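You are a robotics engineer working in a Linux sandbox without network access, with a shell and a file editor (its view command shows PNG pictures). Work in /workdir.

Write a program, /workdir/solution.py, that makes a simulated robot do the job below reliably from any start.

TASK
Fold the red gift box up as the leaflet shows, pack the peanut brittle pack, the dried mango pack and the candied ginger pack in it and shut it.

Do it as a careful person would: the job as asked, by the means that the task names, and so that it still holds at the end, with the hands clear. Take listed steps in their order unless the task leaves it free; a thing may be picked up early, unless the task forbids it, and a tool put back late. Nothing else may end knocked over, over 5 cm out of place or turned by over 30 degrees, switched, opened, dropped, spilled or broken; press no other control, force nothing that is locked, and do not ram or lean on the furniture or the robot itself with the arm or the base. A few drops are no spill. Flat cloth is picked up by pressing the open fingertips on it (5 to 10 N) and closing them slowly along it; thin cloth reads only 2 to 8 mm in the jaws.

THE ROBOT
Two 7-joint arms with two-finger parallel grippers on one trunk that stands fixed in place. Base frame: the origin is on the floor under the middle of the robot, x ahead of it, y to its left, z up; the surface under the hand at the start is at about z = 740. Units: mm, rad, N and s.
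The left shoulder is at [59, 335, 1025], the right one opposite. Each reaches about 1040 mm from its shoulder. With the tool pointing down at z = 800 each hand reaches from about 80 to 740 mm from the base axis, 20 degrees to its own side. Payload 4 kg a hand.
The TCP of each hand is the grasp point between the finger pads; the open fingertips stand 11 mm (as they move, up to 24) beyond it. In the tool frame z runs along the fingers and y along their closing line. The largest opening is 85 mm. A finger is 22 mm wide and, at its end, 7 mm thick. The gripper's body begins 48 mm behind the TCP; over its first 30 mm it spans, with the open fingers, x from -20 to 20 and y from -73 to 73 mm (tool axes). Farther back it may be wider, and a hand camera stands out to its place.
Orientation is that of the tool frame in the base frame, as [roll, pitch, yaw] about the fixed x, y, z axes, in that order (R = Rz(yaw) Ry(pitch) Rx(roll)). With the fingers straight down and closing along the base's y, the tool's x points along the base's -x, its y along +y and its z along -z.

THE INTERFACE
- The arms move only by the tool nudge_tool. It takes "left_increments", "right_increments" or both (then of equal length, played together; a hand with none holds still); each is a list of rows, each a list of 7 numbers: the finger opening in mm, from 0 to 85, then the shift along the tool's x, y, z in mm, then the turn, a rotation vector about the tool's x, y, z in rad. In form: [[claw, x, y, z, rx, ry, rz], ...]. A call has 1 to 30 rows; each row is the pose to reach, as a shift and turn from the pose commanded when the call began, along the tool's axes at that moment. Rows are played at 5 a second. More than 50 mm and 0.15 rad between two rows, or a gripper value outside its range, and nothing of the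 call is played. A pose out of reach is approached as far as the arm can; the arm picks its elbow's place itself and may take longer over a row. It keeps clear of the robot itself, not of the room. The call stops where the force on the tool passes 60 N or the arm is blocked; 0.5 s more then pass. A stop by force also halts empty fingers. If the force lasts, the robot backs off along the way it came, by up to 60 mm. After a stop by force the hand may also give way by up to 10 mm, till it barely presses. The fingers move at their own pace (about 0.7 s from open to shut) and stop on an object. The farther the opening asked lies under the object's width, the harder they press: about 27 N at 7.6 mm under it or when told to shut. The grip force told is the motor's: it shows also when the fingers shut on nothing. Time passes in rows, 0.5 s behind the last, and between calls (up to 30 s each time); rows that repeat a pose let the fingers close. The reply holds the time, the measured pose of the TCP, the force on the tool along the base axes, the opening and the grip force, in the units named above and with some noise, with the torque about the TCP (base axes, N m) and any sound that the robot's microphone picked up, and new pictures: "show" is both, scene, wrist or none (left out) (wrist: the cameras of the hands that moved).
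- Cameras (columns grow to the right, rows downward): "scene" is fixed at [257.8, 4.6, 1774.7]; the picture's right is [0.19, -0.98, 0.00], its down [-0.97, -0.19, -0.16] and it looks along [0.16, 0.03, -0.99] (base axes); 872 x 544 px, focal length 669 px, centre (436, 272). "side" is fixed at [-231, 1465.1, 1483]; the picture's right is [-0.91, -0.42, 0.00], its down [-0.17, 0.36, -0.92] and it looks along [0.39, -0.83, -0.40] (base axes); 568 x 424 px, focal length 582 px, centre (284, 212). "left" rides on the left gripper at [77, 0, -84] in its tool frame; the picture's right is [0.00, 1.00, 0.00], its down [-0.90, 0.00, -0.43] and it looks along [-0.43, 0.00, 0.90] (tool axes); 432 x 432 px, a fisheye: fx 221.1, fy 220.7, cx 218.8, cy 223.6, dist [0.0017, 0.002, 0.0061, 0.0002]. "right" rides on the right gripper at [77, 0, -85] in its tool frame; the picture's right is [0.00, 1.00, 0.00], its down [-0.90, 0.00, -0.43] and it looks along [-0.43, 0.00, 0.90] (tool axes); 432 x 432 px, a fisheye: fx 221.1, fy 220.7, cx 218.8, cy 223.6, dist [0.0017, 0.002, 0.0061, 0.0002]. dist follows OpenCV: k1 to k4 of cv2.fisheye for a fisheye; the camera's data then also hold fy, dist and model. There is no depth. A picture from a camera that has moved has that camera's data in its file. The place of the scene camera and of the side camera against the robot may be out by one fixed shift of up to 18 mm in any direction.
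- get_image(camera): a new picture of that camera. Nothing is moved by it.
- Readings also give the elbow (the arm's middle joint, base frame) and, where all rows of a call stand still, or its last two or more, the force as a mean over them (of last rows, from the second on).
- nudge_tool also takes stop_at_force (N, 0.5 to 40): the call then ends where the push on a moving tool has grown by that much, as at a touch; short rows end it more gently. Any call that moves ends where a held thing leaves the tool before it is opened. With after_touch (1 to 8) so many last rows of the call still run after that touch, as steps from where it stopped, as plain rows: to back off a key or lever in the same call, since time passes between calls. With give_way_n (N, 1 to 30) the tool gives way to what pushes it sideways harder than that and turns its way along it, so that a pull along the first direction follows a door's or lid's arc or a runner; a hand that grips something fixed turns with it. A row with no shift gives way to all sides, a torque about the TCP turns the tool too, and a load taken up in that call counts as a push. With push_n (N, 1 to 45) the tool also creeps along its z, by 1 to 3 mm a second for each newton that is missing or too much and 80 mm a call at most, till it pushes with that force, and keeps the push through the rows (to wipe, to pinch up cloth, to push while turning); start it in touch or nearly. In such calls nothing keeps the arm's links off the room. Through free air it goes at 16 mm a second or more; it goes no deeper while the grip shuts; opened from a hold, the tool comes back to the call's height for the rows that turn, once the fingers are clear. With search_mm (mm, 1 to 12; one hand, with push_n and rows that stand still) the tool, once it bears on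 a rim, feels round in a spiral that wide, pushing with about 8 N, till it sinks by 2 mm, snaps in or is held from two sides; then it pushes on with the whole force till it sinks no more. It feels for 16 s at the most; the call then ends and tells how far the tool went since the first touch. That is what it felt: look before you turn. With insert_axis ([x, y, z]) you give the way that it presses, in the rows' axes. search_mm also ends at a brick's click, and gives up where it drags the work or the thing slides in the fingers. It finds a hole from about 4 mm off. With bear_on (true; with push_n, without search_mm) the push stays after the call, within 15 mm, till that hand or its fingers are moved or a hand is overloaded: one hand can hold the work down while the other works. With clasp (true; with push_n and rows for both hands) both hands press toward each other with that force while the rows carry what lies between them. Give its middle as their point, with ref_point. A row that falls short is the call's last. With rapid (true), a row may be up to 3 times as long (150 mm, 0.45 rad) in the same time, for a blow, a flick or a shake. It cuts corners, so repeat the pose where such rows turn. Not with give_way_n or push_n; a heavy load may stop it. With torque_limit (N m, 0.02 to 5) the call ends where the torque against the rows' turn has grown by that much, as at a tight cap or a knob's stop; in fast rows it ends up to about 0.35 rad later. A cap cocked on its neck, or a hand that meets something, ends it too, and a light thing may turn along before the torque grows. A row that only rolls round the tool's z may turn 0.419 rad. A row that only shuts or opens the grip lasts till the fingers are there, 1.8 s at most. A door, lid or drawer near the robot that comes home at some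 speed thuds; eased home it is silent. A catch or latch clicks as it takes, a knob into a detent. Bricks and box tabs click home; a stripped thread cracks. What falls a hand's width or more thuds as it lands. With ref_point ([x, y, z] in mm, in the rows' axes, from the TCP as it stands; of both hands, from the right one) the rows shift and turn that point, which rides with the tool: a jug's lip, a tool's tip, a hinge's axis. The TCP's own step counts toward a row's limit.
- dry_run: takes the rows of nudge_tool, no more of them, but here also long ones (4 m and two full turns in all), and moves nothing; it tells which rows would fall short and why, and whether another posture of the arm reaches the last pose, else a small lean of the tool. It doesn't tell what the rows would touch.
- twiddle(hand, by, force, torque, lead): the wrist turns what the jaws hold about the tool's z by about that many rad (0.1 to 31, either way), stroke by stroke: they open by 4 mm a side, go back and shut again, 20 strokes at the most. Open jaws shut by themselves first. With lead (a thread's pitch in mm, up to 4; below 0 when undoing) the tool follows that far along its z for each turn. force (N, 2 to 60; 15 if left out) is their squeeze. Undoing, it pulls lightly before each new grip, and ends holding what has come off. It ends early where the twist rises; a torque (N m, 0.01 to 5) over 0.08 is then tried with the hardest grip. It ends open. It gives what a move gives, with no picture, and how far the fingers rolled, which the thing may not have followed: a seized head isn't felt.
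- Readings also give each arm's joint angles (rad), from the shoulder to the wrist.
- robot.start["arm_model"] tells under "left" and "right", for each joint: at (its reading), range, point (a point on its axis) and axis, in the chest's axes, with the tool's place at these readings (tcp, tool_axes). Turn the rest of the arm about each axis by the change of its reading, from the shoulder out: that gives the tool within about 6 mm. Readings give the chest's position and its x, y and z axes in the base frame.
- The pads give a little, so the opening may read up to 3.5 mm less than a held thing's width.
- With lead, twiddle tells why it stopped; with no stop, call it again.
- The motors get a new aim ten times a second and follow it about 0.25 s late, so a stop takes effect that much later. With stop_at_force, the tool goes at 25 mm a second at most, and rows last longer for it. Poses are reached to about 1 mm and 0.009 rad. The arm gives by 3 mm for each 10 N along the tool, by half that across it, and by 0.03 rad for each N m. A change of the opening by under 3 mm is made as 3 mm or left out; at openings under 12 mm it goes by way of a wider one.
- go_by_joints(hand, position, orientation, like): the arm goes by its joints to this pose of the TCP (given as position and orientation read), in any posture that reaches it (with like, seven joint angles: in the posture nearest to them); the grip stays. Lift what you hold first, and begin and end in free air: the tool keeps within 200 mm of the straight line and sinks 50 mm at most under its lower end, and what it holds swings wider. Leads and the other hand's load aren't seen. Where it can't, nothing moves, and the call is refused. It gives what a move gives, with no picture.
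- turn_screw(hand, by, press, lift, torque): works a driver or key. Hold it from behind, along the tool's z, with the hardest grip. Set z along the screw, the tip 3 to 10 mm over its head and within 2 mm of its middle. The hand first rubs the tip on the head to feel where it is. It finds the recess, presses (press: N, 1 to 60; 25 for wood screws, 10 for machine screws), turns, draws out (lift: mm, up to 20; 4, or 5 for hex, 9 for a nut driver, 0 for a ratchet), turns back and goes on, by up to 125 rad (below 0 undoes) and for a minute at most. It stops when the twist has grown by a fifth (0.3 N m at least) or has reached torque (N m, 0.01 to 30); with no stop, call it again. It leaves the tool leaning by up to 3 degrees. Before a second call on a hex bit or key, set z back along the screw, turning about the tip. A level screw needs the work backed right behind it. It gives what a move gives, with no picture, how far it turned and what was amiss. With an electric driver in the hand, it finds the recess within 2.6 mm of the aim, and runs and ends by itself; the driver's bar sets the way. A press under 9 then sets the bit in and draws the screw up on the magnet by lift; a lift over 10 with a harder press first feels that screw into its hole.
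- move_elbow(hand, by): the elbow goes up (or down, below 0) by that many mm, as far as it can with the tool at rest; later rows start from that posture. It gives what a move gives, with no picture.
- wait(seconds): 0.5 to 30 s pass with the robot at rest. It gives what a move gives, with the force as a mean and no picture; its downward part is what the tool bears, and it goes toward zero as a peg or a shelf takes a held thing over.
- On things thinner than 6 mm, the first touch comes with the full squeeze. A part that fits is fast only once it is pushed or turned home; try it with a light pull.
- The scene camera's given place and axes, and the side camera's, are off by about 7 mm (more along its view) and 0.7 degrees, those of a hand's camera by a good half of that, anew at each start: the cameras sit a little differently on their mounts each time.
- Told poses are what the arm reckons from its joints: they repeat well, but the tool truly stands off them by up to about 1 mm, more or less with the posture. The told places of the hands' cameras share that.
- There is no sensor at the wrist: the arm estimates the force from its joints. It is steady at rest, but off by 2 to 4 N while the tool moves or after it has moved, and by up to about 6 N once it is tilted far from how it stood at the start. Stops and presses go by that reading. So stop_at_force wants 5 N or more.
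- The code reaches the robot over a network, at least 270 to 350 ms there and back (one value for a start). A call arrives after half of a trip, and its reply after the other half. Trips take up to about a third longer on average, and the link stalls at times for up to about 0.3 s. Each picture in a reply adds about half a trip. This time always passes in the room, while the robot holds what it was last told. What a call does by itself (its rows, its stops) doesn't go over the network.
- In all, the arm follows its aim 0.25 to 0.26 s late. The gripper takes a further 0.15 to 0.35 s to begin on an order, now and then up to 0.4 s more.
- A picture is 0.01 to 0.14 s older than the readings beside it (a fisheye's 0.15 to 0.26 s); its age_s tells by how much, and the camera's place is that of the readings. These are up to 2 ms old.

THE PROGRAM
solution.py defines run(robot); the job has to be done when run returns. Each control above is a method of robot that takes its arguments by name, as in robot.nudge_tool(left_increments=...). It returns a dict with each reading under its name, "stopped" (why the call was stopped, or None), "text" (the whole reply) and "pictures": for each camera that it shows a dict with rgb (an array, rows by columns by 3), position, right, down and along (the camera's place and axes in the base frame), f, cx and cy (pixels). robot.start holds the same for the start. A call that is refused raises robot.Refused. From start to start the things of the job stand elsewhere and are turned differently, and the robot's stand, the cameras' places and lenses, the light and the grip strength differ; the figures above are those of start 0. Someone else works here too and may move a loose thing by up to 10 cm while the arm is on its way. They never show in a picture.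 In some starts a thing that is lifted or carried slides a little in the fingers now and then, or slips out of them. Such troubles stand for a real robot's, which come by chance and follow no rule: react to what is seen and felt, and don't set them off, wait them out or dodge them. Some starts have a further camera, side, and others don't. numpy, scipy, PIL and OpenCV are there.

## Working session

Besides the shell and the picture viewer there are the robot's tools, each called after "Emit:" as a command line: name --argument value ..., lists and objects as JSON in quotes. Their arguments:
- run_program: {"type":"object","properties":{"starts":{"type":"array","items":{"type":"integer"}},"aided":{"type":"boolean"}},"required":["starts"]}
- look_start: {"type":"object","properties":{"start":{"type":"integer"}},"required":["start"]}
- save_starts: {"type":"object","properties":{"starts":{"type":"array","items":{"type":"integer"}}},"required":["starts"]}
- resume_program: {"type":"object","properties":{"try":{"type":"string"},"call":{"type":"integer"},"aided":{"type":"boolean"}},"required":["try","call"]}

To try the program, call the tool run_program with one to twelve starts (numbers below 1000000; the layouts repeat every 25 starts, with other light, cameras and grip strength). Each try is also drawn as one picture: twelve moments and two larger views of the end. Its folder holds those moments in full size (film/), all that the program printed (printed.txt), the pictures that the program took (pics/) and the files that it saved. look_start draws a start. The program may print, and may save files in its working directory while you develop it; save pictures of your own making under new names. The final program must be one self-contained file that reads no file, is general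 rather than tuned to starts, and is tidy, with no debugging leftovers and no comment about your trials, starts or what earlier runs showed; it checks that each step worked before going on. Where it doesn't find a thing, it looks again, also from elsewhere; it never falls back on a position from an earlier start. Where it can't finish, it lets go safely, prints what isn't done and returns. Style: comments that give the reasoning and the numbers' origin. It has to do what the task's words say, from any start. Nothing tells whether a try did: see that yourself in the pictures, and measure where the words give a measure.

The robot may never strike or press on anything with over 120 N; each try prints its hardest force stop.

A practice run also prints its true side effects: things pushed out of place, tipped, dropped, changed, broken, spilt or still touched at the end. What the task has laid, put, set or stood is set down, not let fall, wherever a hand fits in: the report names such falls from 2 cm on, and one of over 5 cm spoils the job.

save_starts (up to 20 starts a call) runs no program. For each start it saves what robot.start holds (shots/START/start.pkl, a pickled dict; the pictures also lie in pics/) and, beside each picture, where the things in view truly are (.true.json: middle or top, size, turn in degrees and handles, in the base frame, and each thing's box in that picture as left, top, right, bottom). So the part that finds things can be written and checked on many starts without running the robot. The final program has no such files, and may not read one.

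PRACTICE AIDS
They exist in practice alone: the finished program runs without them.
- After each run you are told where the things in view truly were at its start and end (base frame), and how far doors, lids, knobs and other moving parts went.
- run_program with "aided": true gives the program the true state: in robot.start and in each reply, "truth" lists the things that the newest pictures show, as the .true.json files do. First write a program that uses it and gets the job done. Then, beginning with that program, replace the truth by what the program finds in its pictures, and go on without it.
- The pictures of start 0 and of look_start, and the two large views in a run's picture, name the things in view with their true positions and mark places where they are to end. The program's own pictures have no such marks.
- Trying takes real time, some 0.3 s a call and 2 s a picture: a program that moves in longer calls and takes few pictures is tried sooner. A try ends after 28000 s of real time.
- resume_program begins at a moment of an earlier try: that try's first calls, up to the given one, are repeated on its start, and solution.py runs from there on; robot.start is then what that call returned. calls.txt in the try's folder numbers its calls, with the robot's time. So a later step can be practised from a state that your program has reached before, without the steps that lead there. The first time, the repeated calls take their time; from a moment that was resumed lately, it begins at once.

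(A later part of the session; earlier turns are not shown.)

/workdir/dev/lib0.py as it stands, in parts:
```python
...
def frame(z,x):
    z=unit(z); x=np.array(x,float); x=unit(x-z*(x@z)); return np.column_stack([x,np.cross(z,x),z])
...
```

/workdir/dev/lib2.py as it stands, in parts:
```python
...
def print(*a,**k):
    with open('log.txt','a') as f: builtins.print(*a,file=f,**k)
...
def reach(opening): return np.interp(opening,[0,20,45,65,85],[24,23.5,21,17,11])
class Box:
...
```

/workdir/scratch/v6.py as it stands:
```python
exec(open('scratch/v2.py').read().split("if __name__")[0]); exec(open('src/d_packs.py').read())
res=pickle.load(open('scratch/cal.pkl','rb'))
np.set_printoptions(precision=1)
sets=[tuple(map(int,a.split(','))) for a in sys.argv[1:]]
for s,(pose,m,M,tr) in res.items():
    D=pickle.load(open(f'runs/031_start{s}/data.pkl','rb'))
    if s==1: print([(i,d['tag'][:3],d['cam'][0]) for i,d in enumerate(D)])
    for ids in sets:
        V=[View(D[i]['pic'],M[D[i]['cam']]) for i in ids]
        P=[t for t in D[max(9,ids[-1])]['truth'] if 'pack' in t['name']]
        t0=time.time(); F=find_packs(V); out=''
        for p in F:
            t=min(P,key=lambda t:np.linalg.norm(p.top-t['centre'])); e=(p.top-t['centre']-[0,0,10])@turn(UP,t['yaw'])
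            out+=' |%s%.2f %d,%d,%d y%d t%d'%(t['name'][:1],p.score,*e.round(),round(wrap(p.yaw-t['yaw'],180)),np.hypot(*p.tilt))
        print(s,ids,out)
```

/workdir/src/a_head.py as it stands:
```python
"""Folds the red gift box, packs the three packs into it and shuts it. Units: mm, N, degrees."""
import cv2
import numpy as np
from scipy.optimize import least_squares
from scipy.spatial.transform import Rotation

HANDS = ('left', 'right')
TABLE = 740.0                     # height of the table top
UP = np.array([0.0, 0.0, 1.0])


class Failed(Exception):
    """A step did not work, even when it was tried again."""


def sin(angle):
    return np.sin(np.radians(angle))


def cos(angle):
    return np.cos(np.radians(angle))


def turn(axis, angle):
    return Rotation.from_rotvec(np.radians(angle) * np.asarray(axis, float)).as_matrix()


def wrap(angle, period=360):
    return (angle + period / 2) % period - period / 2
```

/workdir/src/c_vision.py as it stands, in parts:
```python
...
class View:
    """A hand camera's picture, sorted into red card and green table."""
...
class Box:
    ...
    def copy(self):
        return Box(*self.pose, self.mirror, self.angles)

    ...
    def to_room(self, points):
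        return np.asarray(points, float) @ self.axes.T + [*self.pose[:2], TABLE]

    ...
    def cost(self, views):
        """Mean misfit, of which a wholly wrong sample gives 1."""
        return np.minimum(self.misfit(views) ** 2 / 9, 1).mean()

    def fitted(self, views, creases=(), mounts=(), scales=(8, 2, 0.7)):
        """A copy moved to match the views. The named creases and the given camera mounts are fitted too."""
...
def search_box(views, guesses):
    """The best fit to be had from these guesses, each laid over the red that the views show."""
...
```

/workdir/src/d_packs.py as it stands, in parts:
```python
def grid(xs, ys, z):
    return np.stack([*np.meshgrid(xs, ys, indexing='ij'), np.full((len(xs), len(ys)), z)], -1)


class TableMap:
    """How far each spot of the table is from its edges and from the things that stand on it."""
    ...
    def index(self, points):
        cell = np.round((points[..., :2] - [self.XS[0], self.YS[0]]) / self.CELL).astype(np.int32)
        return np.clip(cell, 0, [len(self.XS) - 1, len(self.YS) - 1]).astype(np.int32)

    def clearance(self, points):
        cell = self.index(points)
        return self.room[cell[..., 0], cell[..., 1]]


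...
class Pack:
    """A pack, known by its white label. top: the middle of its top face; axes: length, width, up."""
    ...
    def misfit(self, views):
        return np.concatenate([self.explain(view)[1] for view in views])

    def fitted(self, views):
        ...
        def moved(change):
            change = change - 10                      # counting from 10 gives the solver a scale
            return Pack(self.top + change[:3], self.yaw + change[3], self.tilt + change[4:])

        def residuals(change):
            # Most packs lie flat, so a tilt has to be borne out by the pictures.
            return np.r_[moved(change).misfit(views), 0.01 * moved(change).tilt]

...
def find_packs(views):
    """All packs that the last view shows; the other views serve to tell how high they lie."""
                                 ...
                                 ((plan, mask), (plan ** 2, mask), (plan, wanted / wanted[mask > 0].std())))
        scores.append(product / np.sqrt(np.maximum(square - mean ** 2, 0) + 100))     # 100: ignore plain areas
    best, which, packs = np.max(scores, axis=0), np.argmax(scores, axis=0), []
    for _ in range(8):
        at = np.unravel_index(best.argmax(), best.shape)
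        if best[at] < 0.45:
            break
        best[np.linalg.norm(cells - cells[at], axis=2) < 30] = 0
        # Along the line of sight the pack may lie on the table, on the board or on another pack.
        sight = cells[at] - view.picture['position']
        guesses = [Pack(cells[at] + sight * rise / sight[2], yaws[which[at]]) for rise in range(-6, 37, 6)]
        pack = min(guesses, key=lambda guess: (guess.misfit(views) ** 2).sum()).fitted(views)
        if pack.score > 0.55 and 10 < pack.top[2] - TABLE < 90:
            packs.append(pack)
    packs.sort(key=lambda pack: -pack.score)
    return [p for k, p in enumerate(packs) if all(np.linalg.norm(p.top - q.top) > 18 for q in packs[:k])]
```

```bash
cd /workdir && cat runs/027_start3/log.txt | cut -c1-170; sed -n '/^def front_click/,/^def flap/p' runs/027_start3/solution.py | head -20; cat runs/029_start3/log.txt | cut -c1-150 | tail -32
```

```text
== front_click after call 90 t198
w13 c93 e0,-3,2 F0,-4,5 w15 b0,-1,0  fw=90 iw=123 Fbe=79 Ffe=90 Fs=87 Nbe=79 Nfe=90 Ns=87 wt=45
down c97 e1,1,8 F0,-2,13 w0 b0,1,0 tilt1 iw=120 wt=51
down c100 e1,2,16 F-2,-5,24 w0 b0,1,0 tilt1 iw=118 wt=53
w4 c103 e0,1,0 F2,2,-2 w9 b0,1,0 tilt1 iw=120 wt=60
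down c106 e1,2,23 F-5,-9,34 w0 b0,1,0 tilt1 
  TEXT 107 heard: click, click
w13 c109 e-1,0,0 F0,2,-2 w14 b0,1,-1 tilt1 bw=-1 iw=96 Fs=89 Ns=89 wt=83
w4 c112 e0,1,0 F-1,4,-1 w10 b0,1,-1  wt=84
open c116 e1,-1,0 F1,0,-2 w20 b2,-1,0  bw=-0 wt=82
== end after call 116 t231
def front_click(g,B):
    h='left'; cams=[h,'right']
    P=lambda z,w:B.at((35,76.5,z),0,(0,0),w,(0,1))
    C=lambda z,w:B.at((35,70.6,z),0,(0,0),w)
    g.move(h,[P(20,27)]*3+[P(19,22)]*3+[P(19,17)]*3+[P(20,13)]*3); B.look('w13',h,cams)
    R=lambda y,z:B.at((-62,y,z),-90,(-8,-30))
    g.move('right',let_go(g,B,'right',0,850)[:2]+[R(-10,100),R(76,80),R(76,64)])
    for z in (50,42):
        g.move('right',[R(76,z)]*2,step=5); B.look('down','right',cams)
    g.move(h,[C(20,4)]*6); B.look('w4',h,cams)
    g.move('right',[R(76,34)]*2,step=5); B.look('down','right',cams)
    g.move(h,[C(20,13)]*6); B.look('w13',h,cams)
    g.move(h,[C(20,4)]*6); B.look('w4',h,cams)
    g.move('right',[R(76,64),R(70,85),R(-30,120)])
    g.move(h,[C(20,20)]*4); B.look('open',h,cams)
def flap(g,B):
== lid_lift after call 162 t335
   hold [-5.9  1.5 26.7] [-1.9 -0.2 25. ] [ 4.1 -3.1 14. ]
hold c166 e4,-3,14 F-2,0,24 w0 b0,2,0  fw=89 iw=97 Fbe=79 Fs=89 Lfl=102 Nbe=79 Nfe=90 Ns=89 wt=82
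pinch c169 e0,0,0 F1,-2,0 w3 b0,0,0  FLwg=95 Lfl=100
45 c172 e-2,2,-5 F3,3,-8 w3 b-1,-1,0  bw=27 iw=99 Fbe=81 Ffe=90 L=24 Lfl=29 Nbe=81 wt=80
96 c175 e0,-1,-2 F1,-4,-6 w3 b0,-1,0  bw=87 Fbe=89 L=12 Lfl=-19 Nbe=89
16 c179 e0,0,2 F-1,-1,1 w3 b0,-1,0  bw=12 Fbe=79 L=5 Lfl=62 Nbe=79
lid rest c182 e0,0,0 F2,-2,1 w60 b0,-1,0  bw=18 Lfl=27
== flap_again after call 182 t366
   hold [-6.  -0.1 30.9] [-2.3 -1.4 30.5] [ 4.9 -4.  18.9]
flat c187 e0,0,0 F2,-1,1 w0 b-1,-7,0 tilt25 bw=20 NLwg=96
flap rest c191 e0,0,-1 F1,-1,1 w0 b-1,-7,0 tilt25 Lfl=102
lid rest c194 e0,0,-1 F1,-2,1 w0 b-1,0,0  
== lid_over after call 194 t394
   hold [-0.3 -0.1 -0.3] [-0.  -0.5 -1. ] [ 0.5  0.1 -0.3]
43 c200 e0,1,-1 F3,-3,2 w0 b-1,-6,0 tilt6 bw=22 L=13
79 c203 e0,0,-1 F3,-2,1 w0 b-1,-15,0 tilt25 bw=28 Fbe=81 L=22 Nbe=81
114 c206 e0,0,0 F3,-4,2 w0 b-1,-12,0 tilt17 bw=87 Fbe=89 L=18 Nbe=89
lid42 c209 e0,-1,0 F3,-4,1 w0 b0,-6,0 tilt6 bw=90 L=42
lid55 c212 e-1,0,0 F3,-5,1 w0 b-1,-2,0  L=53
lid67 c215 e0,0,0 F2,-4,2 w0 b0,-2,0  L=66
lid76 c218 e0,-1,0 F2,-2,3 w0 b0,-2,0  L=76
lid84 c221 e1,-1,0 F3,-3,4 w0 b0,-2,0  L=84
shut c224 e2,-1,9 F-1,-8,17 w0 b1,-2,0  L=93
hard c227 e2,1,21 F-5,-11,31 w0 b1,-2,0  Lfl=104
released c230 e0,-1,0 F2,-2,2 w0 b1,-3,0  bw=81 L=61 Lfl=102
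free c233 e0,0,-1 F2,-2,1 w0 b1,-2,0  
== end after call 233 t437
```

```bash
cd /workdir && cat > src/e_arms.py <<'EOF'


# ---------------------------------------------------------------------------- moving
# A pose is [x, y, z, heading, lean x, lean y, opening]: the fingers point down with the camera
# toward the heading, then the back of the hand is leant over by the lean.
TIP = 6.5                         # half the thickness of the shut fingers at their ends
STIFFNESS = 1.6                   # N/mm with which the arm holds the fingertips sideways
SHOULDERS = {'left': np.array([59, 335, 1025]), 'right': np.array([59, -335, 1025])}


def attitude(heading, lean):
    c, s = cos(heading), sin(heading)
    return turn([-lean[1], lean[0], 0], 1) @ np.array([[c, s, 0], [s, -c, 0], [0, 0, -1]])


def tip_pose(tip, heading=0, lean=(0, 0), opening=0, aside=0):
    """The pose that has the fingertips' middle, or a point aside of it on the closing line, at tip."""
    beyond = np.interp(opening, [0, 20, 45, 65, 85], [24, 23.5, 21, 17, 11])
    return np.r_[tip - attitude(heading, lean) @ [0, aside, beyond], heading, lean, opening]


def raised(pose, by):
    return pose + [0, 0, by, 0, 0, 0, 0]


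def spare_reach(hand, wrists):
    """How far the wrist's centre is inside the shell, 243 to 730 from the shoulder, that it can reach."""
    distance = np.linalg.norm(wrists - SHOULDERS[hand], axis=-1)
    return np.minimum(distance - 243, 730 - distance)


class Arms:
    """Plays ways of poses on both arms and keeps what the robot last reported."""

    def __init__(self, robot):
        self.robot, self.reply, self.clicks = robot, robot.start, 0
        self.mounts = {hand: np.zeros(6) for hand in HANDS}
        self.aim = {hand: np.zeros(7) for hand in HANDS}
        self.aim = {hand: self.measured(hand) for hand in HANDS}

    def measured(self, hand):
        axes = Rotation.from_euler('xyz', self.reply[hand + '_orientation']).as_matrix()
        back, heading = -axes[:, 2], self.aim[hand][3]
        lean = back[:2] / (np.hypot(*back[:2]) + 1e-9) * np.degrees(np.arccos(min(back[2], 1)))
        camera = turn([-lean[1], lean[0], 0], -1) @ axes[:, 0]
        heading += wrap(np.degrees(np.arctan2(camera[1], camera[0])) - heading)
        return np.r_[self.reply[hand + '_position'], heading, lean, np.clip(self.reply[hand + '_opening'], 0, 85)]

    def force(self, hand):
        return np.array(self.reply[hand + '_contact_force'], float)

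    def view(self, hand):
        return View(self.robot.get_image(camera=hand)['pictures'][hand], self.mounts[hand])

    def wait(self, seconds):
        self.reply = self.robot.wait(seconds=seconds)

    def unwind(self, hand, position):
        """Goes to heading 0 by the joints, elbow up: from there the wrist can roll 140 either way."""
        pose = np.r_[position, 0, 0, 0, self.aim[hand][6]]
        self.reply = self.robot.go_by_joints(
            hand=hand, position=pose[:3].tolist(), like=[0, 0.4, 0, 1.5, 0, 1.3, 0],
            orientation=Rotation.from_matrix(attitude(0, (0, 0))).as_euler('xyz').tolist())
        self.aim[hand] = pose

    def path(self, hand, way, step):
        """The way cut into rows of at most step mm and 8 degrees."""
        path = [self.aim[hand]]
        for goal in way:
            change = goal - path[-1]
            count = max(np.linalg.norm(change[:3]) / step, (abs(change[3]) + np.hypot(*change[4:6])) / 8, 1)
            path += [np.r_[pose[:6], goal[6]] for pose in np.linspace(path[-1], goal, int(count + 1.999))[1:]]
        return path[1:]

    def rows(self, hand, path):
        aim = self.aim[hand]
        back = attitude(aim[3], aim[4:6]).T
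        return [np.r_[pose[6], back @ (pose[:3] - aim[:3]),
                      Rotation.from_matrix(back @ attitude(pose[3], pose[4:6])).as_rotvec()].tolist() for pose in path]

    def go(self, ways, step=45, carrying=False, **options):
        """Moves the hands along their ways together. A stop raises Upset."""
        while any(ways.values()):
            paths = {hand: self.path(hand, way, step) for hand, way in ways.items() if way}
            # At 8 degrees a row, 20 rows stay under the half turn that a rotation vector can tell.
            turning = any(abs(pose[3] - self.aim[hand][3]) > 160 for hand in paths for pose in paths[hand][:30])
            count = min(max(map(len, paths.values())), 20 if turning else 30)
            played = {hand: (path + path[-1:] * count)[:count] for hand, path in paths.items()}
            self.reply = self.robot.nudge_tool(
                **{hand + '_increments': self.rows(hand, path) for hand, path in played.items()}, **options)
            self.clicks += self.reply['text'].count('click')
            stopped = self.reply['stopped']
            for hand, path in played.items():
                self.aim[hand] = path[-1].copy()
                if stopped or hand + ' hand out of reach' in self.reply['text']:
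                    self.aim[hand][:6] = self.measured(hand)[:6]
            if stopped:
                # Card that slides off a pad is reported like a lost load; then the way just goes on.
                slid = re.search(r'row (\d+).*held thing left', stopped)
                if carrying or not slid:
                    raise Upset(stopped)
                count = int(slid.group(1))
            ways = {hand: path[count:] for hand, path in paths.items()}

    def move(self, hand, way, **options):
        self.go({hand: way}, **options)

    def settle(self):
        """In free air a hand must be where it is aimed; if it is not, the aim has been lost track of."""
        for hand in HANDS:
            if np.abs(self.measured(hand) - self.aim[hand])[:6].max() > 2.5:
                self.aim[hand][:6] = self.measured(hand)[:6]

    def lift_off(self, height, hands=HANDS):
        """Takes the load off the hands where they stand, then raises them straight up."""
        ways = {}
        for hand in hands:
            pose = np.r_[self.measured(hand)[:6], self.aim[hand][6]]
            if pose[2] < height:
                ways[hand] = [raised(pose, 6), raised(pose, height - pose[2])]
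        self.go(ways)
EOF
python3 - <<'EOF'
import re
p='/workdir/src/a_head.py'; s=open(p).read()
s=s.replace('import cv2\n','import re\n\nimport cv2\n')
s=s.replace('''class Failed(Exception):
    """A step did not work, even when it was tried again."""
''','''class Upset(Exception):
    """A move was stopped or things are not as they were seen: look again and begin the step anew."""


class Failed(Exception):
    """A step did not work, even when it was tried again."""
''')
open(p,'w').write(s)
EOF
grep -h "STOP" runs/*/log.txt | sed 's/STOP [0-9]* //' | sed 's/[0-9]\+/N/g' | sort | uniq -c | sort -rn | head; grep -h "TEXT" runs/*/log.txt | sed 's/[0-9]\+/N/g' | sort | uniq -c | sort -rn | head
```

```text
      9   STOP stopped in row N (left hand): the force on the tool changed by as much as was asked; the commanded pose now lies on the row's line, as far along as the tool got
      6   out of reach
      3   stopped in row N (right hand): the held thing left the tool; the commanded 
      3   stopped in row N (left hand): the held thing left the tool; the commanded p
      2   stopped in row N (left hand): the arm was blocked; the commanded pose is no
      1   stopped in row N (right hand): the held thing left the tool; the commanded
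      1   STOP stopped in row N (left hand): the force on the tool passed its limit at N N (the readings are from after the stop); the commanded pose is now the measured one
      4   TEXT left hand out of reach, approached as far as the arm can: row N (row N: joint N at its end (N is at the shoulder); short by N.N mm and N.N rad)
      4   TEXT N right hand out of reach, approached as far as the arm can: row N (row N: joint N, N at its end (N is at the shoulder); short by N.N mm and N.N rad)
      3   TEXT N right hand out of reach, approached as far as the arm can: row N (row N: joint N at its end (N is at the shoulder); short by N.N mm and N.N rad)
      2   TEXT left hand out of reach, approached as far as the arm can: row N (row N: joint N at its end (N is at the shoulder); short by N.N mm and N.N rad) | stops so far: N, the hardest at N N
      1   TEXT stops so far: N, the hardest at N N
      1   TEXT left hand out of reach, approached as far as the arm can: row N (row N: joint N at its end (N is at the shoulder); short by N.N mm and N.N rad) | the left wrist leant on something, up to N N
      1   TEXT N left hand out of reach, approached as far as the arm can: row N (row N: joint N at its end (N is at the shoulder); short by N.N mm and N.N rad)
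      1   TEXT N heard: click, click
```

```bash
cd /workdir && cat > src/f_job.py <<'EOF'


# ---------------------------------------------------------------------------- the job
def along(angle):
    return np.array([cos(angle), sin(angle)])


def on_inner_wall(wall, curl, radius):
    """(y, z) on the inner wall's outer face. wall: the front wall's angle; curl: that of its two top creases."""
    return ([74.1, SKIN] + 48.1 * along(wall) + 7 * along(wall + curl / 2)
            + radius * along(wall + curl) + SKIN * along(wall + curl - 90))


def on_lid(wall, lid, radius, off=0):
    """(y, z) at radius from the lid's crease and off its mid-plane, outward. wall: the back wall's angle."""
    return [-74.1, SKIN] + (48.1 * along(wall) + radius * along(wall + lid) + off * along(wall + lid - 90)) * [-1, 1]


class Workplace:
    """Knows where the box is, and has the moves that several steps share."""
    # Spots in the box frame that must be free table: on the near side and at both ends a finger
    # slides in under the card's edge, on the far side the knuckles must stay off the leaflet.
    FREE = np.array([(-162, -25, 0), (-149, -192, 0), (0, 205, 0), (90, 185, 0), (-90, 185, 0), (0, -335, 0),
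                     (75, -310, 0), (-75, -310, 0), (190, 25, 0), (174, -192, 0), (172, 85, 0), (172, -85, 0)])
    # The wrists' outermost places in the box frame, of the front hand and of the back hand.
    WRISTS = (np.array([(176, 25, 330), (-103, 147, 335), (35, 408, 260), (50, -34, 300), (-50, -34, 300)]),
              np.array([(-176, -25, 330), (155, -192, 330), (-155, -192, 330), (0, -545, 200)]))

    def __init__(self, robot):
        self.arms = Arms(robot)
        self.box = self.table = self.board = self.front = self.back = self.best_slack = None

    def at(self, tip, heading=0, lean=(0, 0), opening=0, toward=(0, 0), thick=0):
        """A pose from box-frame terms. With toward, it is the pad of the jaw on that side, or the point
        thick behind it, that comes to tip."""
        flat = self.box.axes[:2, :2]
        heading, lean = self.box.pose[2] + self.box.mirror * heading, flat @ lean
        side = np.sign(attitude(heading, lean)[:2, 1] @ flat @ toward)
        return tip_pose(self.box.to_room(tip), heading, lean, opening, side * (opening / 2 + thick))

    def lag(self, hand):
        """How far the hand is held back from its aim, in the box frame."""
        return (self.arms.measured(hand) - self.arms.aim[hand])[:3] @ self.box.axes

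    def survey(self):
        """Finds the blank, the table's free room and the packs, and calibrates the hand cameras on the blank."""
        arms = self.arms
        arms.lift_off(1070)                           # over the leaflet's top
        for hand, y in zip(HANDS, (300, -180)):
            arms.unwind(hand, (440, y, 1060))
        for x, y in ((440, 60), (440, 60), (360, 160), (520, -60)):
            arms.go({hand: [np.array([x, y + dy, 1060, 0, 0, 0, 85.0])] for hand, dy in zip(HANDS, (240, -240))})
            views = [arms.view(hand) for hand in HANDS]
            box = search_box(views, [Box(0, 0, yaw, mirror) for mirror in (1, -1) for yaw in (-60, -20, 20, 60)])
            if box is None or box.cost(views) > 0.45:
                continue
            # Seen from three headings, a camera's own error cannot pass for a shift of the blank.
            middle = box.to_room((0, -60, 0))
            for z, heading in ((930, 90), (860, 0), (900, -90)):
                arms.go({hand: [np.array([middle[0] - 20, middle[1] + dy, z, heading, 0, 0, 85])]
                         for hand, dy in zip(HANDS, (190, -190))})
                views += [arms.view(hand) for hand in HANDS]
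            box = box.fitted(views, mounts=list(arms.mounts.values()))
            if max(box.cost([view]) for view in views) < 0.2:     # else it was moved between the views
                box.pose[2] = wrap(box.pose[2])
                if abs(box.pose[2]) > 90:
                    box = Box(*box.pose[:2], wrap(box.pose[2], 180), -box.mirror)
                self.box, self.table = box, TableMap(views, box)
                self.front, self.back = HANDS[::box.mirror]
                self.board = find_board(views[3], views[1])
                return
            for mount in arms.mounts.values():
                mount[:] = 0
        raise Failed('the flat box was not found')

    def look(self, *outcomes):
        """Fits the box to new pictures from both hands and returns how far it has moved.
        outcomes: crease angles that the last action may have left, the likeliest first."""
        views = [self.arms.view(hand) for hand in HANDS]
        guesses = [Box(*self.box.pose, self.box.mirror, {**self.box.angles, **outcome}) for outcome in (*outcomes, {})]
        creases = [name for name in CREASES if any(guess.angles[name] for guess in guesses)]
        fits = [guess.fitted(views, creases) for guess in guesses]
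        if min(fit.cost(views) for fit in fits) > 0.25:
            for guess in guesses:                     # it is not where it was
                turned = [Box(*guess.pose + [0, 0, by], guess.mirror, guess.angles) for by in (0, -30, 30)]
                found = search_box(views, turned)
                fits += [found.fitted(views, creases)] if found else []
        # A fold that is hidden in the outline fits either way; then the likelier outcome stands.
        costs = [fit.cost(views) + 0.002 * k for k, fit in enumerate(fits)]
        if min(costs) > 0.4:
            raise Upset('the box is not to be made out')
        before, self.box = self.box, fits[np.argmin(costs)]
        return np.abs(self.box.to_room(self.FREE) - before.to_room(self.FREE)).max()

    def stand_back(self, height=170):
        """Both hands go up and to where their cameras see all of the box."""
        self.arms.lift_off(TABLE + height - 40)
        self.arms.go({hand: [self.at((-50, y, height))] * 2 for hand, y in ((self.front, 170), (self.back, -170))})
        self.arms.settle()

    def slack(self, places, yaw):
        """By how many mm the box, set at each of these places, would have the room that the work needs."""
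        axes, middles = Box(0, 0, yaw, self.box.mirror).axes, np.c_[places, [TABLE] * len(places)][:, None]
        room = [self.table.clearance(middles + self.FREE @ axes.T),
                spare_reach(self.front, middles + self.WRISTS[0] @ axes.T),
                spare_reach(self.back, middles + self.WRISTS[1] @ axes.T),
                spare_reach('right', middles + [(60, -110, 315)])]          # setting the packs down
        return np.concatenate(room, axis=1).min(1)

    def make_room(self):
        """Slides the card to the nearest place where it can be worked on, if it is not in one."""
        for _ in range(4):
            shifts = grid(np.arange(-200, 201, 4), np.arange(-250, 251, 10), 0).reshape(-1, 3)[:, :2]
            options = []
            for yaw in self.table.yaw + np.arange(-15, 16, 3):
                slack = self.slack(self.box.pose[:2] + shifts, yaw)
                merit = np.minimum(slack, 14) - 0.02 * (np.hypot(*shifts.T) + 4 * abs(yaw - self.box.pose[2]))
                options.append((merit.max(), slack[merit.argmax()], *shifts[merit.argmax()], yaw - self.box.pose[2]))
            _, best, *change = max(options)
            if self.slack(self.box.pose[None, :2], self.box.pose[2])[0] >= min(best - 5, 2):
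                return
            self.slide(np.array(change))

    def slide(self, change):
        """Drags the card with two fingers that press about 8 N each."""
        def fingers(*heights):
            return {hand: [self.at((0, y, z)) for z in heights] for hand, y in ((self.front, 20), (self.back, -215))}

        self.arms.go(fingers(110, 70))
        if self.look() > 8:
            return
        self.arms.go(fingers(10, -1, -1))
        # The arms give by some 5 mm before the card follows.
        start, change = self.box.pose, change * (1 + 5 / max(np.hypot(*change[:2]), 10))
        ways = {hand: [] for hand in HANDS}
        for part in np.linspace(0.1, 1, 10):
            self.box.pose = start + change * part
            for hand, way in fingers(-1).items():
                ways[hand] += way
        self.arms.go(ways, step=25)
        self.stand_back()
        self.look()

    def hold(self, hand, spot, other_way, push=(0, 0), height=3, depth=22):
        """Pins the card down at spot with about 30 N while the other hand goes its way to the work.
        push: the force that the work will put on the card."""
        arms, other, side = self.arms, HANDS[hand == 'left'], 1 if hand == self.front else -1

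        def above(z, back=0):                         # leant by 28 degrees, out of the other hand's way
            return self.at((spot[0], spot[1] + side * back, z + 3), 0, (0, side * 28))

        arms.go({hand: [above(120, 20), above(height + 70)], other: other_way})
        if self.look() > 8:
            raise Upset('the box was moved')
        arms.move(hand, [above(height + 7)])
        free, pose = arms.force(hand), above(height - depth, 0.25 * depth)
        arms.move(hand, [pose] * 2)
        # Pressing down bends the arm sideways too. Take that force off and lean against half the push.
        pose[:2] += ((arms.force(hand) - free)[:2] - self.box.axes[:2, :2] @ push / 2) / STIFFNESS
        arms.move(hand, [pose] * 2)
        self.look()

    def step(self, name, act, done, *outcomes):
        """Acts and looks until done() holds. act gets the number of earlier attempts."""
        for attempt in range(5):
            try:
                act(attempt)
            except Upset as upset:
                print(f'{name}: {upset}')
            try:
                self.stand_back()
                self.look(*outcomes)
            except Upset as upset:
                print(f'{name}: {upset}')
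                continue
            if done():
                return
        raise Failed(name)
EOF
cat > src/g_fold.py <<'EOF'


class Folding(Workplace):
    """The folds. A crease keeps about 0.6 of the angle that it was bent to beyond 12 degrees, and
    0.66 if it is held there for some seconds, so every fold is bent well past its angle."""

    def lift_edge(self, hand, pad, length, attempt, to=55):
        """Breaks a crease. The card lies too flat to get under, so a pad is pressed against its cut edge
        and takes it up by friction. pad(u, z): the pose that has the pad u out from the crease."""
        arms, out = self.arms, (pad(1, 0) - pad(0, 0))[:3] @ self.box.axes
        for preload in 7 + attempt + np.array([0, 1.5, 3]):      # mm by which the arm is held back
            u = length - preload - 1
            arms.move(hand, [pad(length + 8, 6), *[pad(length + 8, -0.5)] * 2, pad(length - 3, -1.5),
                             *[pad(u, -2)] * 2], step=12)
            for _ in range(2):
                if self.lag(hand) @ out < preload - 1:
                    u -= min(preload + 1 - self.lag(hand) @ out, 5)
                    arms.move(hand, [pad(u, -2)] * 2)
            radius = length - self.lag(hand) @ out
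            crease = u - radius                       # where the crease is by feel
            arms.move(hand, [pad(crease + radius * cos(a), radius * sin(a) - 2) for a in np.linspace(0, to, 12)[1:]])
            lifted = self.lag(hand) @ (out * cos(to) + UP * sin(to)) > 2.5      # the edge still bears on the pad
            arms.move(hand, [pad(crease + (length + 4) * cos(to * 0.7), length * sin(to * 0.75)),
                             pad(crease + length + 8, length * sin(to * 0.5)), pad(crease + length + 8, 4)], step=14)
            if lifted:
                return
        raise Upset('the edge slid off the pad')

    def pad(self, hinge, out, heading):
        """Poses for lift_edge. The hand leans outward so that its other jaw stays off the card."""
        return lambda u, z: self.at((*(hinge + out * u), z + 1), heading, out * 8, 36, out)

    def fold_panel(self, name, hand, hinge, heading, spot, length, top, attempt, dwell=5, lean=0):
        """Bends a flat panel up and over to the angle top while the other hand holds the card at spot."""
        arms, hinge, out = self.arms, np.array(hinge, float), np.array(PANELS[name][2], float)
        pad = self.pad(hinge, out, heading)
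        self.hold(HANDS[hand == 'left'], spot, [pad(length + 8, 120), pad(length + 8, 90)], -9 * out)
        arms.move(hand, [pad(length + 8, 15)])
        if self.box.angles[name] < 15:
            self.lift_edge(hand, pad, length, attempt)

        def finger(u, z):                             # the back of the shut fingers, facing the crease
            return self.at((*(hinge + out * u), z), heading, out * lean, 0, -out, TIP)

        def face(angle):
            return finger(*(along(angle) * (length - 9) + SKIN * along(angle - 90) + [0, SKIN]))

        def edge(angle, down=0):
            return finger(*(along(angle) * length + SKIN * along(angle - 90) + [down / 5 - 5, SKIN - down]))

        if name.endswith('side'):
            # From 127 degrees on, the ears meet the flat walls and have to be bent back: that takes
            # 15 N, for which the fingertips move out to the edge.
            over = [face(100), face(110), face(120), (face(130) + edge(130)) / 2, edge(138), edge(149)]
            last = [edge(top), edge(top, 8), edge(top, 8)]
        else:
            over = [face(angle) for angle in np.linspace(100, top, 7)]
            last = over[-1:]
        low = 3 + 13 * sin(lean)
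        under = [finger(length + 10, 32)] * 4 + [finger(length + 8, low), finger(length - 2, low)]
        up = [finger(*(along(a) * (length - 9 + max(3.5 - a / 10, 0)))) for a in (15, 25, 35, 45, 55, 65, 77, 90)]
        arms.move(hand, under + up + over + last, step=14)
        arms.wait(dwell)
        # Let go slowly: a crease that snaps back overshoots and sticks some degrees lower.
        arms.move(hand, over[::-1] + [face(angle) for angle in np.linspace(96, 70, 9)]
                  + [finger(26, length - 9), finger(28, 75)], step=14)

    def fold_sides(self):
        for sx, hand, heading in ((1, self.front, 90), (-1, self.back, -90)):
            name = ENDS[sx] + ' side'

            def act(attempt):
                self.make_room()
                self.fold_panel(name, hand, (sx * 91.5, sx * 25), heading, (-sx * 20, -sx * 30), 48.2, 160, attempt)

            # Bending the side so far leaves its ears splayed outward.
            ears = {f'{ENDS[sx]} {wall} ear': -40 for wall in ('front', 'back')}
            self.step('folding the ' + name, act, lambda: self.box.angles[name] > 72,
                      {name: 83, **ears}, {name: 30})

    def fold_ears(self):
        """A finger sweeps each ear round its upright crease, to 150 degrees and slowly back."""
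        for sy, wall, hand, holder, spot in ((-1, 'back', self.back, self.front, (20, 30)),
                                             (1, 'front', self.front, self.back, (0, -48))):
            names = {sx: f'{ENDS[sx]} {wall} ear' for sx in (sy, -sy)}

            def finger(sx, angle, z=12):
                # 44 out from the crease, and off the card by what the 22 x 18 fingertips measure that way
                off = SKIN + 9 * abs(cos(angle)) + 11 * abs(sin(angle))
                x, y = [92.5, 70.8] + 44 * along(angle + 90) + off * along(angle)
                return self.at((sx * x, sy * y, z), 90 * sy, (-6 * sx, 12 * sy))

            def act(_):
                self.make_room()
                todo = [sx for sx in names if self.box.angles[names[sx]] < 50]
                self.hold(holder, spot, [finger(todo[0], -62, 120), finger(todo[0], -62, 90)], (0, -4 * sy))
                for sx in todo:
                    self.arms.move(hand, [finger(sx, -62, 90), finger(sx, -62)])
                    self.arms.move(hand, [finger(sx, a) for a in (*np.linspace(-62, 150, 16), 150)], step=25)
                    self.arms.wait(1)
                    self.arms.move(hand, [finger(sx, a) for a in np.linspace(150, 35, 8)] + [finger(sx, 35, 87)], step=30)

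            self.step(f'folding the {wall} ears in', act, lambda: all(self.box.angles[n] >= 50 for n in names.values()),
                      dict.fromkeys(names.values(), 79), *[{name: 79} for name in names.values()])

    def curl_front_wall(self, attempt):
        """Gives the front wall and its two top creases a first bend, so that a jaw gets behind the inner wall."""
        hand, pad = self.front, self.pad(np.array([0, 125.5]), np.array([0, 1]), 0)
        self.lift_edge(hand, pad, 50, attempt, to=65)

        def finger(y, z):
            return self.at((0, y, z), toward=(0, -1), thick=TIP)

        under = [finger(188, 40)] * 4 + [finger(186, 2), finger(176, 2), finger(168, 3), finger(166, 15)]
        # Pushed toward the base at its edge, the strip curls at the top creases instead of only rising.
        curl = [finger(*(on_inner_wall(*bend, 46.3) - [0, 15])) for bend in ((14, 27), (20, 31), (28, 36), (36, 41), (44, 46))]
        up_and_back = [finger(*on_inner_wall(*bend, 33)) for bend in
                       ((52, 48), (60, 50), (70, 52), (78, 55), (78, 55), (70, 50), (58, 42), (46, 32), (36, 22))]
        self.arms.move(hand, under + curl + up_and_back + [finger(160, 65)], step=14)

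    def roll_inner_wall(self):
        """The inner jaw pushes the front wall up and draws the inner wall over and down, toward the outer jaw."""
        def jaw(wall, curl):
            lean, point = np.clip(180 - wall - curl, 0, 55), on_inner_wall(wall, curl, 38)
            if wall + curl < 125:                     # still pushing with the jaw's back
                point += 7 * along(-lean)
            return self.at((35, *point), 0, (0, lean), 50 if wall + curl <= 180 else 77 - point[0], (0, -1))

        first = jaw(40, 22)
        approach = [first + np.r_[self.box.axes @ offset, 0, 0, 0, 0] for offset in ((0, 25, 25), (0, 12, -5))]
        self.arms.move(self.front, approach[:1])
        self.arms.move(self.front, approach[1:] + [jaw(*bend) for bend in (
            (45, 25), (55, 28), (65, 31), (75, 34), (85, 37), (88, 44), (89, 52), (89, 60), (89, 70), (89, 80),
            (89, 90), (89, 100), (89, 110), (89, 120), (89, 120))], step=14)
        self.arms.move(self.front, [jaw(90, curl) for curl in (128, 128, 136, 136, 144, 144, 144)], step=14)
        self.arms.move(self.front, [self.at((35, 76.5, 19.5), opening=opening, toward=(0, 1))
                                    for opening in (27, 22, 17, 13) for _ in range(3)])

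    def click_tabs(self):
        """The pinched inner wall stands too high for its tabs. The other hand presses on the wall top, and
        as the pinch eases, the wall slips down and they click into the base."""
        arms, clicks = self.arms, self.arms.clicks

        def pinch(*openings):
            arms.move(self.front, [self.at((35, 70.6, 20), opening=opening) for opening in openings for _ in range(4)])

        def presser(x, y, z):
            return self.at((x, y, z), -90, (-8, -30))

        arms.lift_off(TABLE + 80, [self.back])
        arms.move(self.back, [presser(-62, -10, 100), presser(-62, 76, 80), presser(-62, 76, 64)])
        for attempt in range(3):
            arms.move(self.back, [presser(-62, 76, 42)] * 2, step=5)
            pinch(4)
            arms.move(self.back, [presser(-62, 76, 34 - 3 * attempt)] * 2, step=5)
            pinch(4, 13, 13)
            if arms.clicks >= clicks + 2:
                break
        arms.move(self.back, [presser(-62, 76, 64), presser(-62, 70, 85), presser(-62, -30, 120)])
        pinch(20)

    def fold_front_wall(self):
        def act(attempt):
            self.make_room()
            self.hold(self.back, (0, -48), [self.at((0, 185, z), 0, (0, 8), 36, (0, 1)) for z in (130, 110)], (0, -8))
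            if self.box.angles['front wall'] < 22:
                self.arms.move(self.front, [self.at((0, 185, 20), 0, (0, 8), 36, (0, 1))])
                self.curl_front_wall(attempt)
            self.roll_inner_wall()
            self.click_tabs()

        def locked():                                 # without the tabs in their slots it springs far open
            angles = self.box.angles
            return angles['front wall'] > 80 and angles['wall top'] + angles['inner wall'] > 160

        square = {f'{end} {part}': 89 for end in ENDS.values() for part in ('side', 'front ear')}
        self.step('locking the front wall', act, locked, {'front wall': 90, 'wall top': 83, 'inner wall': 97, **square},
                  {'front wall': 50, 'wall top': 45, 'inner wall': 60}, {'front wall': 35, 'wall top': 10, 'inner wall': 10})

    def fold_flap_and_wings(self):
        """The flap is left short of square: its spring against the inner wall is what keeps the lid shut.
        The wings are left just past square, to pass inside the sides."""
        for name, hinge, heading, spot, length, top, dwell, lean, least, wanted in (
                ('flap', (0, -260.1), 0, (0, -148), 39, 146, 5, 15, 62, 76),
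                ('near wing', (-87, -192), -90, (50, -190), 40, 170, 2, 0, 90, 95),
                ('far wing', (87, -192), -90, (-50, -190), 40, 170, 2, 0, 90, 95)):
            def act(attempt):
                self.make_room()
                again = self.box.angles[name] > least - 15
                self.fold_panel(name, self.back, hinge, heading, spot, length, top + 5 * again, attempt,
                                dwell + 3 * again, lean)

            self.step('folding the ' + name, act, lambda: self.box.angles[name] > least, {name: wanted}, {name: 30})
EOF
```

```text
(no output)
```

```bash
cd /workdir && grep -h -E "^==|lifted|give" runs/02[0-9]_start3/log.txt | cut -c1-100 | awk '!s[$0]++' | grep -B2 lifted | head -50; grep -h -A12 "== front_lift" runs/02[1-4]_start3/log.txt | cut -c1-130 | head -30
```

```text
== near_side after call 19 20:13:08
   give 6.2 edge -1.8 [-6.2  0.8  2.3] [-7.5 -1.7  5.8]
   lifted [-9.4  0.7  1.1] [-9.9 -2.3  5.4]
--
   give 5.8 edge -2.2 [0.3 5.8 2.3] [-0.7  9.7  3.7]
   give 7.4 edge -2.8 [0.5 7.4 2.3] [-0.  13.2  4. ]
   lifted [0.7 6.9 5.5] [-3.1 11.9 10.8]
--
== flap after call 105 20:20:05
   give 7.1 edge -0.9 [ 0.7 -7.1  2.4] [ -0.3 -12.1   6.1]
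   lifted [ 0.7 -9.4  2.5] [  1.1 -14.9   7.5]
== wings after call 120 20:21:34
   give 6.2 edge -1.8 [-6.2  0.2  2.4] [-8.6 -1.4  6.8]
   lifted [0.2 0.1 0.9] [0.6 0.1 0.4]
   give 6.8 edge -1.2 [ 6.8 -2.2  3.1] [13.4 -1.5  0. ]
   lifted [ 6.4 -2.3  4.7] [11.3 -4.3  4.3]
--
   give 5.8 edge -2.2 [ 0.2 -5.8  1.8] [ 1.6 -8.9  6.2]
   give 7.6 edge -2.6 [ 0.2 -7.6  1.7] [  2.1 -11.8   5.3]
   lifted [ 0.5 -6.4  4.7] [ -0.1 -11.7   9.5]
--
== flap after call 105 t215
   give 6.7 edge -1.3 [ 0.2 -6.7  2.3] [  0.3 -11.3   5.9]
   lifted [ 0.  -8.9  2.7] [  0.9 -14.6   7.3]
== wings after call 120 t252
   give 6.3 edge -1.7 [-6.3  0.6  2.1] [-10.   -0.5   7.8]
   lifted [-8.8  0.4  0.9] [-13.   -1.5   6.2]
   give 6.3 edge -1.7 [ 6.3 -1.1  2.2] [11.8 -1.8  1.7]
   lifted [ 6.7 -1.1  4.4] [10.6 -1.   3.7]
--
   give 5.3 edge -2.7 [ 0.9 -5.3  1.8] [ 0.7 -8.9  4.4]
   give 7.6 edge -3.1 [ 0.9 -7.6  1.6] [  1.  -11.5   4.8]
   lifted [ 1.1 -3.5  7. ] [-1.5 -7.9 13.2]
--
== flap after call 114 t222
   give 6.8 edge -1.2 [ 0.3 -6.8  2.5] [  0.6 -11.5   5.3]
   lifted [ 0.3 -9.2  2.7] [  0.9 -14.7   6.9]
== wings after call 129 t259
   give 6.2 edge -1.8 [-6.2  0.8  2.1] [-9.5 -1.1  6.8]
   lifted [-9.3  0.4  0.2] [-12.2  -0.    6.8]
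   give 6.7 edge -1.3 [ 6.7 -0.1  2.6] [14.2 -0.6 -0.2]
   lifted [ 6.4 -0.4  5.1] [10.8 -0.8  4.7]
--
   give 5.8 edge -2.2 [ 0.6 -5.8  1.6] [  2.4 -10.    6.3]
   give 7.7 edge -2.5 [ 0.6 -7.7  1.4] [  2.1 -12.    7. ]
   lifted [ 0.5 -6.7  4.4] [ -1.5 -11.3  10.7]
--
   give 5.1 edge -10.6 [ 0.6 -5.1  2.7] [ 0.6 -8.4  8. ]
   give 6.4 edge -12.2 [ 0.3 -6.4  2.7] [  0.7 -10.    7.8]
   lifted [-1.5 -6.8 -1.4] [  1.1 -10.9   0.2]
== front_lift after call 54 19:59:52
front        c56 t153 err [ 0.6  0.3 -0.3] F [ 0.3 -0.9 -0.1] op0 box [ 1. -0.  1.] -179.0 0 Fbe=68 Ffe=76 Fs=88
   give 5.2 edge -1.8 [0.3 5.2 1.9] [-1.3  9.2  3.4]
rest         c59 t160 err [0.1 0.3 0. ] F [-0.3 -0.5  0.8] op0 box [ 1. -1.  1.] -179.0 0 iw=5 Fbe=68 Ffe=76 Fs=88 wt=12
== front_curl after call 59 20:00:23
curl         c62 t164 err [0.5 0.1 1.2] F [-1.2  3.6 -0.7] op0 box [ 1. -1.  1.] -179.0 0 fw=45 iw=16 Fbe=68 Ffe=80 Fs=83 wt=32
up           c65 t167 err [0.1 0.3 0.7] F [0.5 1.1 1.4] op0 box [ 1. -1.  1.] -179.0 0 fw=83 iw=13 Fbe=68 Ffe=88 Fs=82 wt=27
rest         c68 t170 err [0.1 0.1 0.9] F [-1.6 -0.7 -0.9] op0 box [ 1. -1.  1.] -179.0 0 fw=42 iw=6 Fbe=68 Ffe=78 Fs=82 wt=15
== front_over after call 68 20:00:52
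122          c71 t176 err [ 0.4 -0.   0.6] F [1.1 5.7 0.4] op50 box [ 1. -1.  1.] -179.0 0 fw=87 iw=9 Fbe=68 Ffe=89 Fs=81 wt=21
149          c74 t179 err [0.4 0.8 1.8] F [0.1 2.3 1. ] op50 box [ 1. -1.  1.] -179.0 0 fw=93 iw=16 Fbe=68 Ffe=107 Fs=81 wt=34
179          c77 t182 err [ 0.7 -0.8  4.5] F [-1.6  0.9  5. ] op50 box [ 1. -1.  1.] -179.0 0 fw=92 iw=24 Fbe=68 Ffe=106 Fs=82 wt=
209          c80 t185 err [ 1.  -0.6  2.7] F [ 0.4 -1.5  2.1] op42 box [ 1. -1.  1.] -179.0 0 fw=90 iw=29 Fbe=68 Ffe=93 Fs=88 wt=8
--
== front_lift after call 59 20:17:16
front        c61 t158 err [ 0.8 -0.4  0.2] F [-0.7  0.2 -1. ] op36 box [0. 0. 1.] -180.0 0 Fbe=79 Ffe=79 Fs=88 Nbe=79 Nfe=80 Ns=88
   give 5.8 edge -2.2 [0.3 5.8 2.3] [-0.7  9.7  3.7]
   give 7.4 edge -2.8 [0.5 7.4 2.3] [-0.  13.2  4. ]
   lifted [0.7 6.9 5.5] [-3.1 11.9 10.8]
rest         c66 t167 err [-0.1 -0.3  0.2] F [0.1 0.3 0.6] op36 box [-0. -1.  1.] -180.0 0 iw=18 Fbe=79 Ffe=79 Fs=88 Nbe=79 Nfe=80
== front_curl after call 66 20:17:54
curl         c69 t173 err [-0.   0.1  0.8] F [-0.4  0.6 -2. ] op0 box [-0. -1.  1.] -180.0 0 iw=20 Fbe=79 Ffe=79 Fs=88 Nbe=79 Nfe=
up           c72 t176 err [-0.4 -0.6  0.2] F [ 0.3  0.1 -0.4] op0 box [-0. -1.  1.] -180.0 0 iw=20 Fbe=79 Ffe=79 Fs=88 Nbe=79 Nfe=
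rest         c75 t180 err [-0.1 -0.2 -0.3] F [-0.1 -0.5 -0.8] op0 box [-0. -1.  1.] -180.0 0 iw=20 Fbe=79 Ffe=79 Fs=88 Nbe=79 Nfe=
== front_over after call 75 20:18:29
122          c78 t186 err [ 0.3 -0.2  0.4] F [-0.4  2.6 -1.9] op50 box [-0. -1.  1.] -180.0 0 iw=24 Fbe=79 Ffe=79 Fs=88 Nbe=79 Nfe
149          c81 t188 err [-0.   0.6  0.4] F [-0.8  0.  -1.4] op50 box [-0. -1.  1.] -180.0 0 iw=24 Fbe=79 Ffe=79 Fs=88 Nbe=79 Nfe
```

```bash
cd /workdir && python3 - <<'EOF'
p='src/g_fold.py'; s=open(p).read()
a=s.index("        for preload in 7 + attempt"); b=s.index("    def pad(self")
s=s[:a]+'''        preload = 7 + attempt                         # mm by which the edge is to hold the arm back
        u = length - preload - 1
        arms.move(hand, [pad(length + 8, 6), *[pad(length + 8, -0.5)] * 2, pad(length - 3, -1.5),
                         *[pad(u, -2)] * 2], step=12)
        for _ in range(2):
            if self.lag(hand) @ out < preload - 1:
                u -= min(preload + 1 - self.lag(hand) @ out, 5)
                arms.move(hand, [pad(u, -2)] * 2)
        radius = length - self.lag(hand) @ out
        crease = u - radius                           # where the crease is by feel
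        arms.move(hand, [pad(crease + radius * cos(a), radius * sin(a) - 2) for a in np.linspace(0, to, 12)[1:]])
        lifted = self.lag(hand) @ (out * cos(to) + UP * sin(to)) > 2.5      # the edge still bears on the pad
        arms.move(hand, [pad(crease + (length + 4) * cos(to * 0.7), length * sin(to * 0.75)),
                         pad(crease + length + 8, length * sin(to * 0.5)), pad(crease + length + 8, 4)], step=14)
        if not lifted:
            raise Upset('the edge slid off the pad')

'''+s[b:]
a=s.index("        hand, pad = self.front, self.pad("); b=s.index("        def finger(y, z):")
s=s[:a]+'''        hand, pad = self.front, self.pad(np.array([0, 125.5]), np.array([0, 1]), 0)
        self.make_room()
        self.hold(self.back, (0, -48), [pad(58, 120), pad(58, 90)], (0, -8))
        self.arms.move(hand, [pad(58, 20)])
        if self.box.angles['wall top'] + self.box.angles['inner wall'] < 10:
            self.lift_edge(hand, pad, 50, attempt, to=65)

'''+s[b:]
a=s.index("        def act(attempt):\n            self.make_room()\n            self.hold(self.back, (0, -48)"); b=s.index("        def locked():")
s=s[:a]+'''        self.step('raising the front wall', self.curl_front_wall, lambda: self.box.angles['front wall'] > 25,
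                  {'front wall': 42, 'wall top': 12, 'inner wall': 12}, {'front wall': 3, 'wall top': 8, 'inner wall': 12})

        def act(_):
            self.make_room()
            self.hold(self.back, (0, -48), [self.at((35, 180, 140), 0, (0, 30), 50)], (0, -8))
            self.roll_inner_wall()
            self.click_tabs()

'''+s[b:]
s=s.replace("""{'front wall': 50, 'wall top': 45, 'inner wall': 60}, {'front wall': 35, 'wall top': 10, 'inner wall': 10})""","""{'front wall': 50, 'wall top': 45, 'inner wall': 60})""")
open(p,'w').write(s)

p='src/d_packs.py'; s=open(p).read()
s=s.replace("0.01 * moved(change).tilt","0.015 * moved(change).tilt")
a=s.index("        # Along the line of sight the pack")
s=s[:a]+'''        # Along the line of sight the pack may lie on the table, on the board or on another pack.
        sight, yaw = cells[at] - view.picture['position'], yaws[which[at]]
        guesses = [Pack(cells[at] + sight * rise / sight[2] + turn(UP, yaw) @ [shift, 0, 0], yaw)
                   for rise in range(-6, 37, 6) for shift in (-20, 0, 20)]
        pack = min(guesses, key=lambda guess: (guess.misfit(views) ** 2).sum()).fitted(views)
        if pack.score > 0.6 and 10 < pack.top[2] - TABLE < 90:
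            packs.append(pack)
    kept = []
    for pack in sorted(packs, key=lambda pack: -pack.score):
        if not any((np.abs((pack.top - other.top) @ other.axes) < [70, 32, 13]).all() for other in kept):
            kept.append(pack)                         # two packs cannot take up the same room
    return kept


def find_board(*views):
    """The middle of the packs as they lie together on their board, or None. Look-alikes stand alone."""
    packs = find_packs(views)
    groups = [[other for other in packs if np.linalg.norm(other.top - pack.top) < 175
               and abs(wrap(other.yaw - pack.yaw, 180)) < 25] for pack in packs]
    group = max(groups, key=lambda group: sum(pack.score for pack in group), default=[])
    return np.mean([pack.top for pack in group], axis=0) if len(group) > 1 else None
'''
open(p,'w').write(s)
EOF
python3 scratch/v6.py 4,1 6,1 9,10 2>&1 | tail -24
```

```text
1 (4, 1)  |c0.91 0,0,1 y0 t5 |d0.84 1,-1,-1 y1 t1 |p0.62 2,-4,-8 y1 t0
1 (6, 1)  |c0.88 2,-1,5 y0 t4 |d0.85 1,-1,-1 y1 t0 |p0.77 2,-2,-2 y1 t0
1 (9, 10)  |p0.82 2,0,3 y1 t2 |d0.79 1,0,0 y1 t1 |c0.79 1,-1,1 y1 t2
2 (4, 1)  |d0.81 -3,0,2 y1 t10 |c0.77 0,1,2 y1 t5 |p0.77 -2,0,1 y1 t1 |p0.63 381,-33,-4 y-32 t2
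2 (6, 1)  |c0.97 0,2,2 y0 t6 |p0.88 379,-31,-5 y-31 t2 |d0.80 9,21,49 y0 t4 |p0.76 -3,1,2 y1 t0
2 (9, 10)  |p0.81 -1,1,1 y1 t1 |c0.78 -2,1,1 y0 t3 |d0.76 -3,0,2 y1 t3
4 (4, 1)  |c0.83 1,1,1 y0 t1 |d0.80 1,3,4 y1 t6 |p0.68 4,9,12 y-1 t2 |d0.64 -340,21,11 y12 t1 |p0.63 105,-286,-5 y87 t2
4 (6, 1)  |c0.96 -2,1,-2 y0 t2 |c0.94 9,4,20 y1 t4 |d0.93 1,2,2 y1 t3 |p0.92 0,1,-1 y-2 t2 |p0.88 104,-302,-6 y88 t1
4 (9, 10)  |c0.80 2,1,1 y1 t4 |d0.79 0,1,0 y0 t3 |p0.76 1,1,0 y0 t3 |p0.61 -89,35,1 y-30 t8
5 (4, 1)  |d0.90 0,1,1 y-1 t6 |c0.86 1,2,2 y0 t2 |p0.85 0,1,2 y0 t3
5 (6, 1)  |c0.96 1,1,1 y0 t4 |d0.92 -1,1,33 y1 t0 |p0.80 0,0,1 y0 t0
5 (9, 10)  |p0.85 -1,1,3 y0 t0 |c0.83 1,2,1 y0 t2 |d0.83 -1,1,1 y2 t1
9 (4, 1)  |d0.81 2,0,1 y0 t0 |p0.78 2,-1,-4 y-1 t2 |c0.70 1,3,-1 y-1 t2
9 (6, 1)  |c0.94 0,0,5 y-1 t9 |c0.92 -1,-4,20 y1 t12 |d0.83 1,-1,1 y0 t2 |p0.78 0,-1,1 y1 t2
9 (9, 10)  |p0.82 0,0,1 y-1 t2 |d0.77 -2,0,2 y1 t4 |c0.73 0,2,1 y1 t1
12 (4, 1)  |c0.88 1,-1,2 y0 t7 |d0.80 1,-1,0 y-1 t2 |p0.73 1,0,0 y-2 t2
12 (6, 1)  |p0.90 3,6,17 y0 t4 |d0.79 2,0,1 y-1 t1 |c0.79 3,-1,4 y1 t8 |c0.73 2,-2,23 y0 t1
12 (9, 10)  |c0.84 -1,-1,0 y-1 t2 |d0.81 2,0,1 y-1 t1 |p0.76 2,0,2 y-2 t4
13 (4, 1)  |p0.74 -2,-1,-2 y-1 t1 |c0.65 -3,-3,5 y3 t8 |d0.61 -1,4,-7 y-2 t0
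13 (6, 1)  |c0.93 -3,-1,2 y0 t7 |d0.90 -2,1,-2 y-1 t2 |p0.89 -3,-4,7 y-1 t1 |p0.62 388,-39,4 y12 t0
13 (9, 10)  |d0.83 -1,0,1 y-1 t1 |p0.82 -2,0,1 y-1 t1 |c0.80 -2,0,0 y-2 t1
20 (4, 1)  |c0.88 0,-1,2 y-1 t3 |d0.84 0,-1,2 y1 t3 |p0.79 0,-1,1 y1 t2 |c0.62 119,6,13 y6 t2
20 (6, 1)  |d0.83 1,-2,2 y0 t0 |c0.77 5,-18,23 y1 t4 |p0.77 0,-1,0 y0 t2
20 (9, 10)  |c0.86 0,-1,1 y0 t3 |p0.84 -1,-1,-1 y0 t0 |d0.81 0,-1,-1 y0 t2
```

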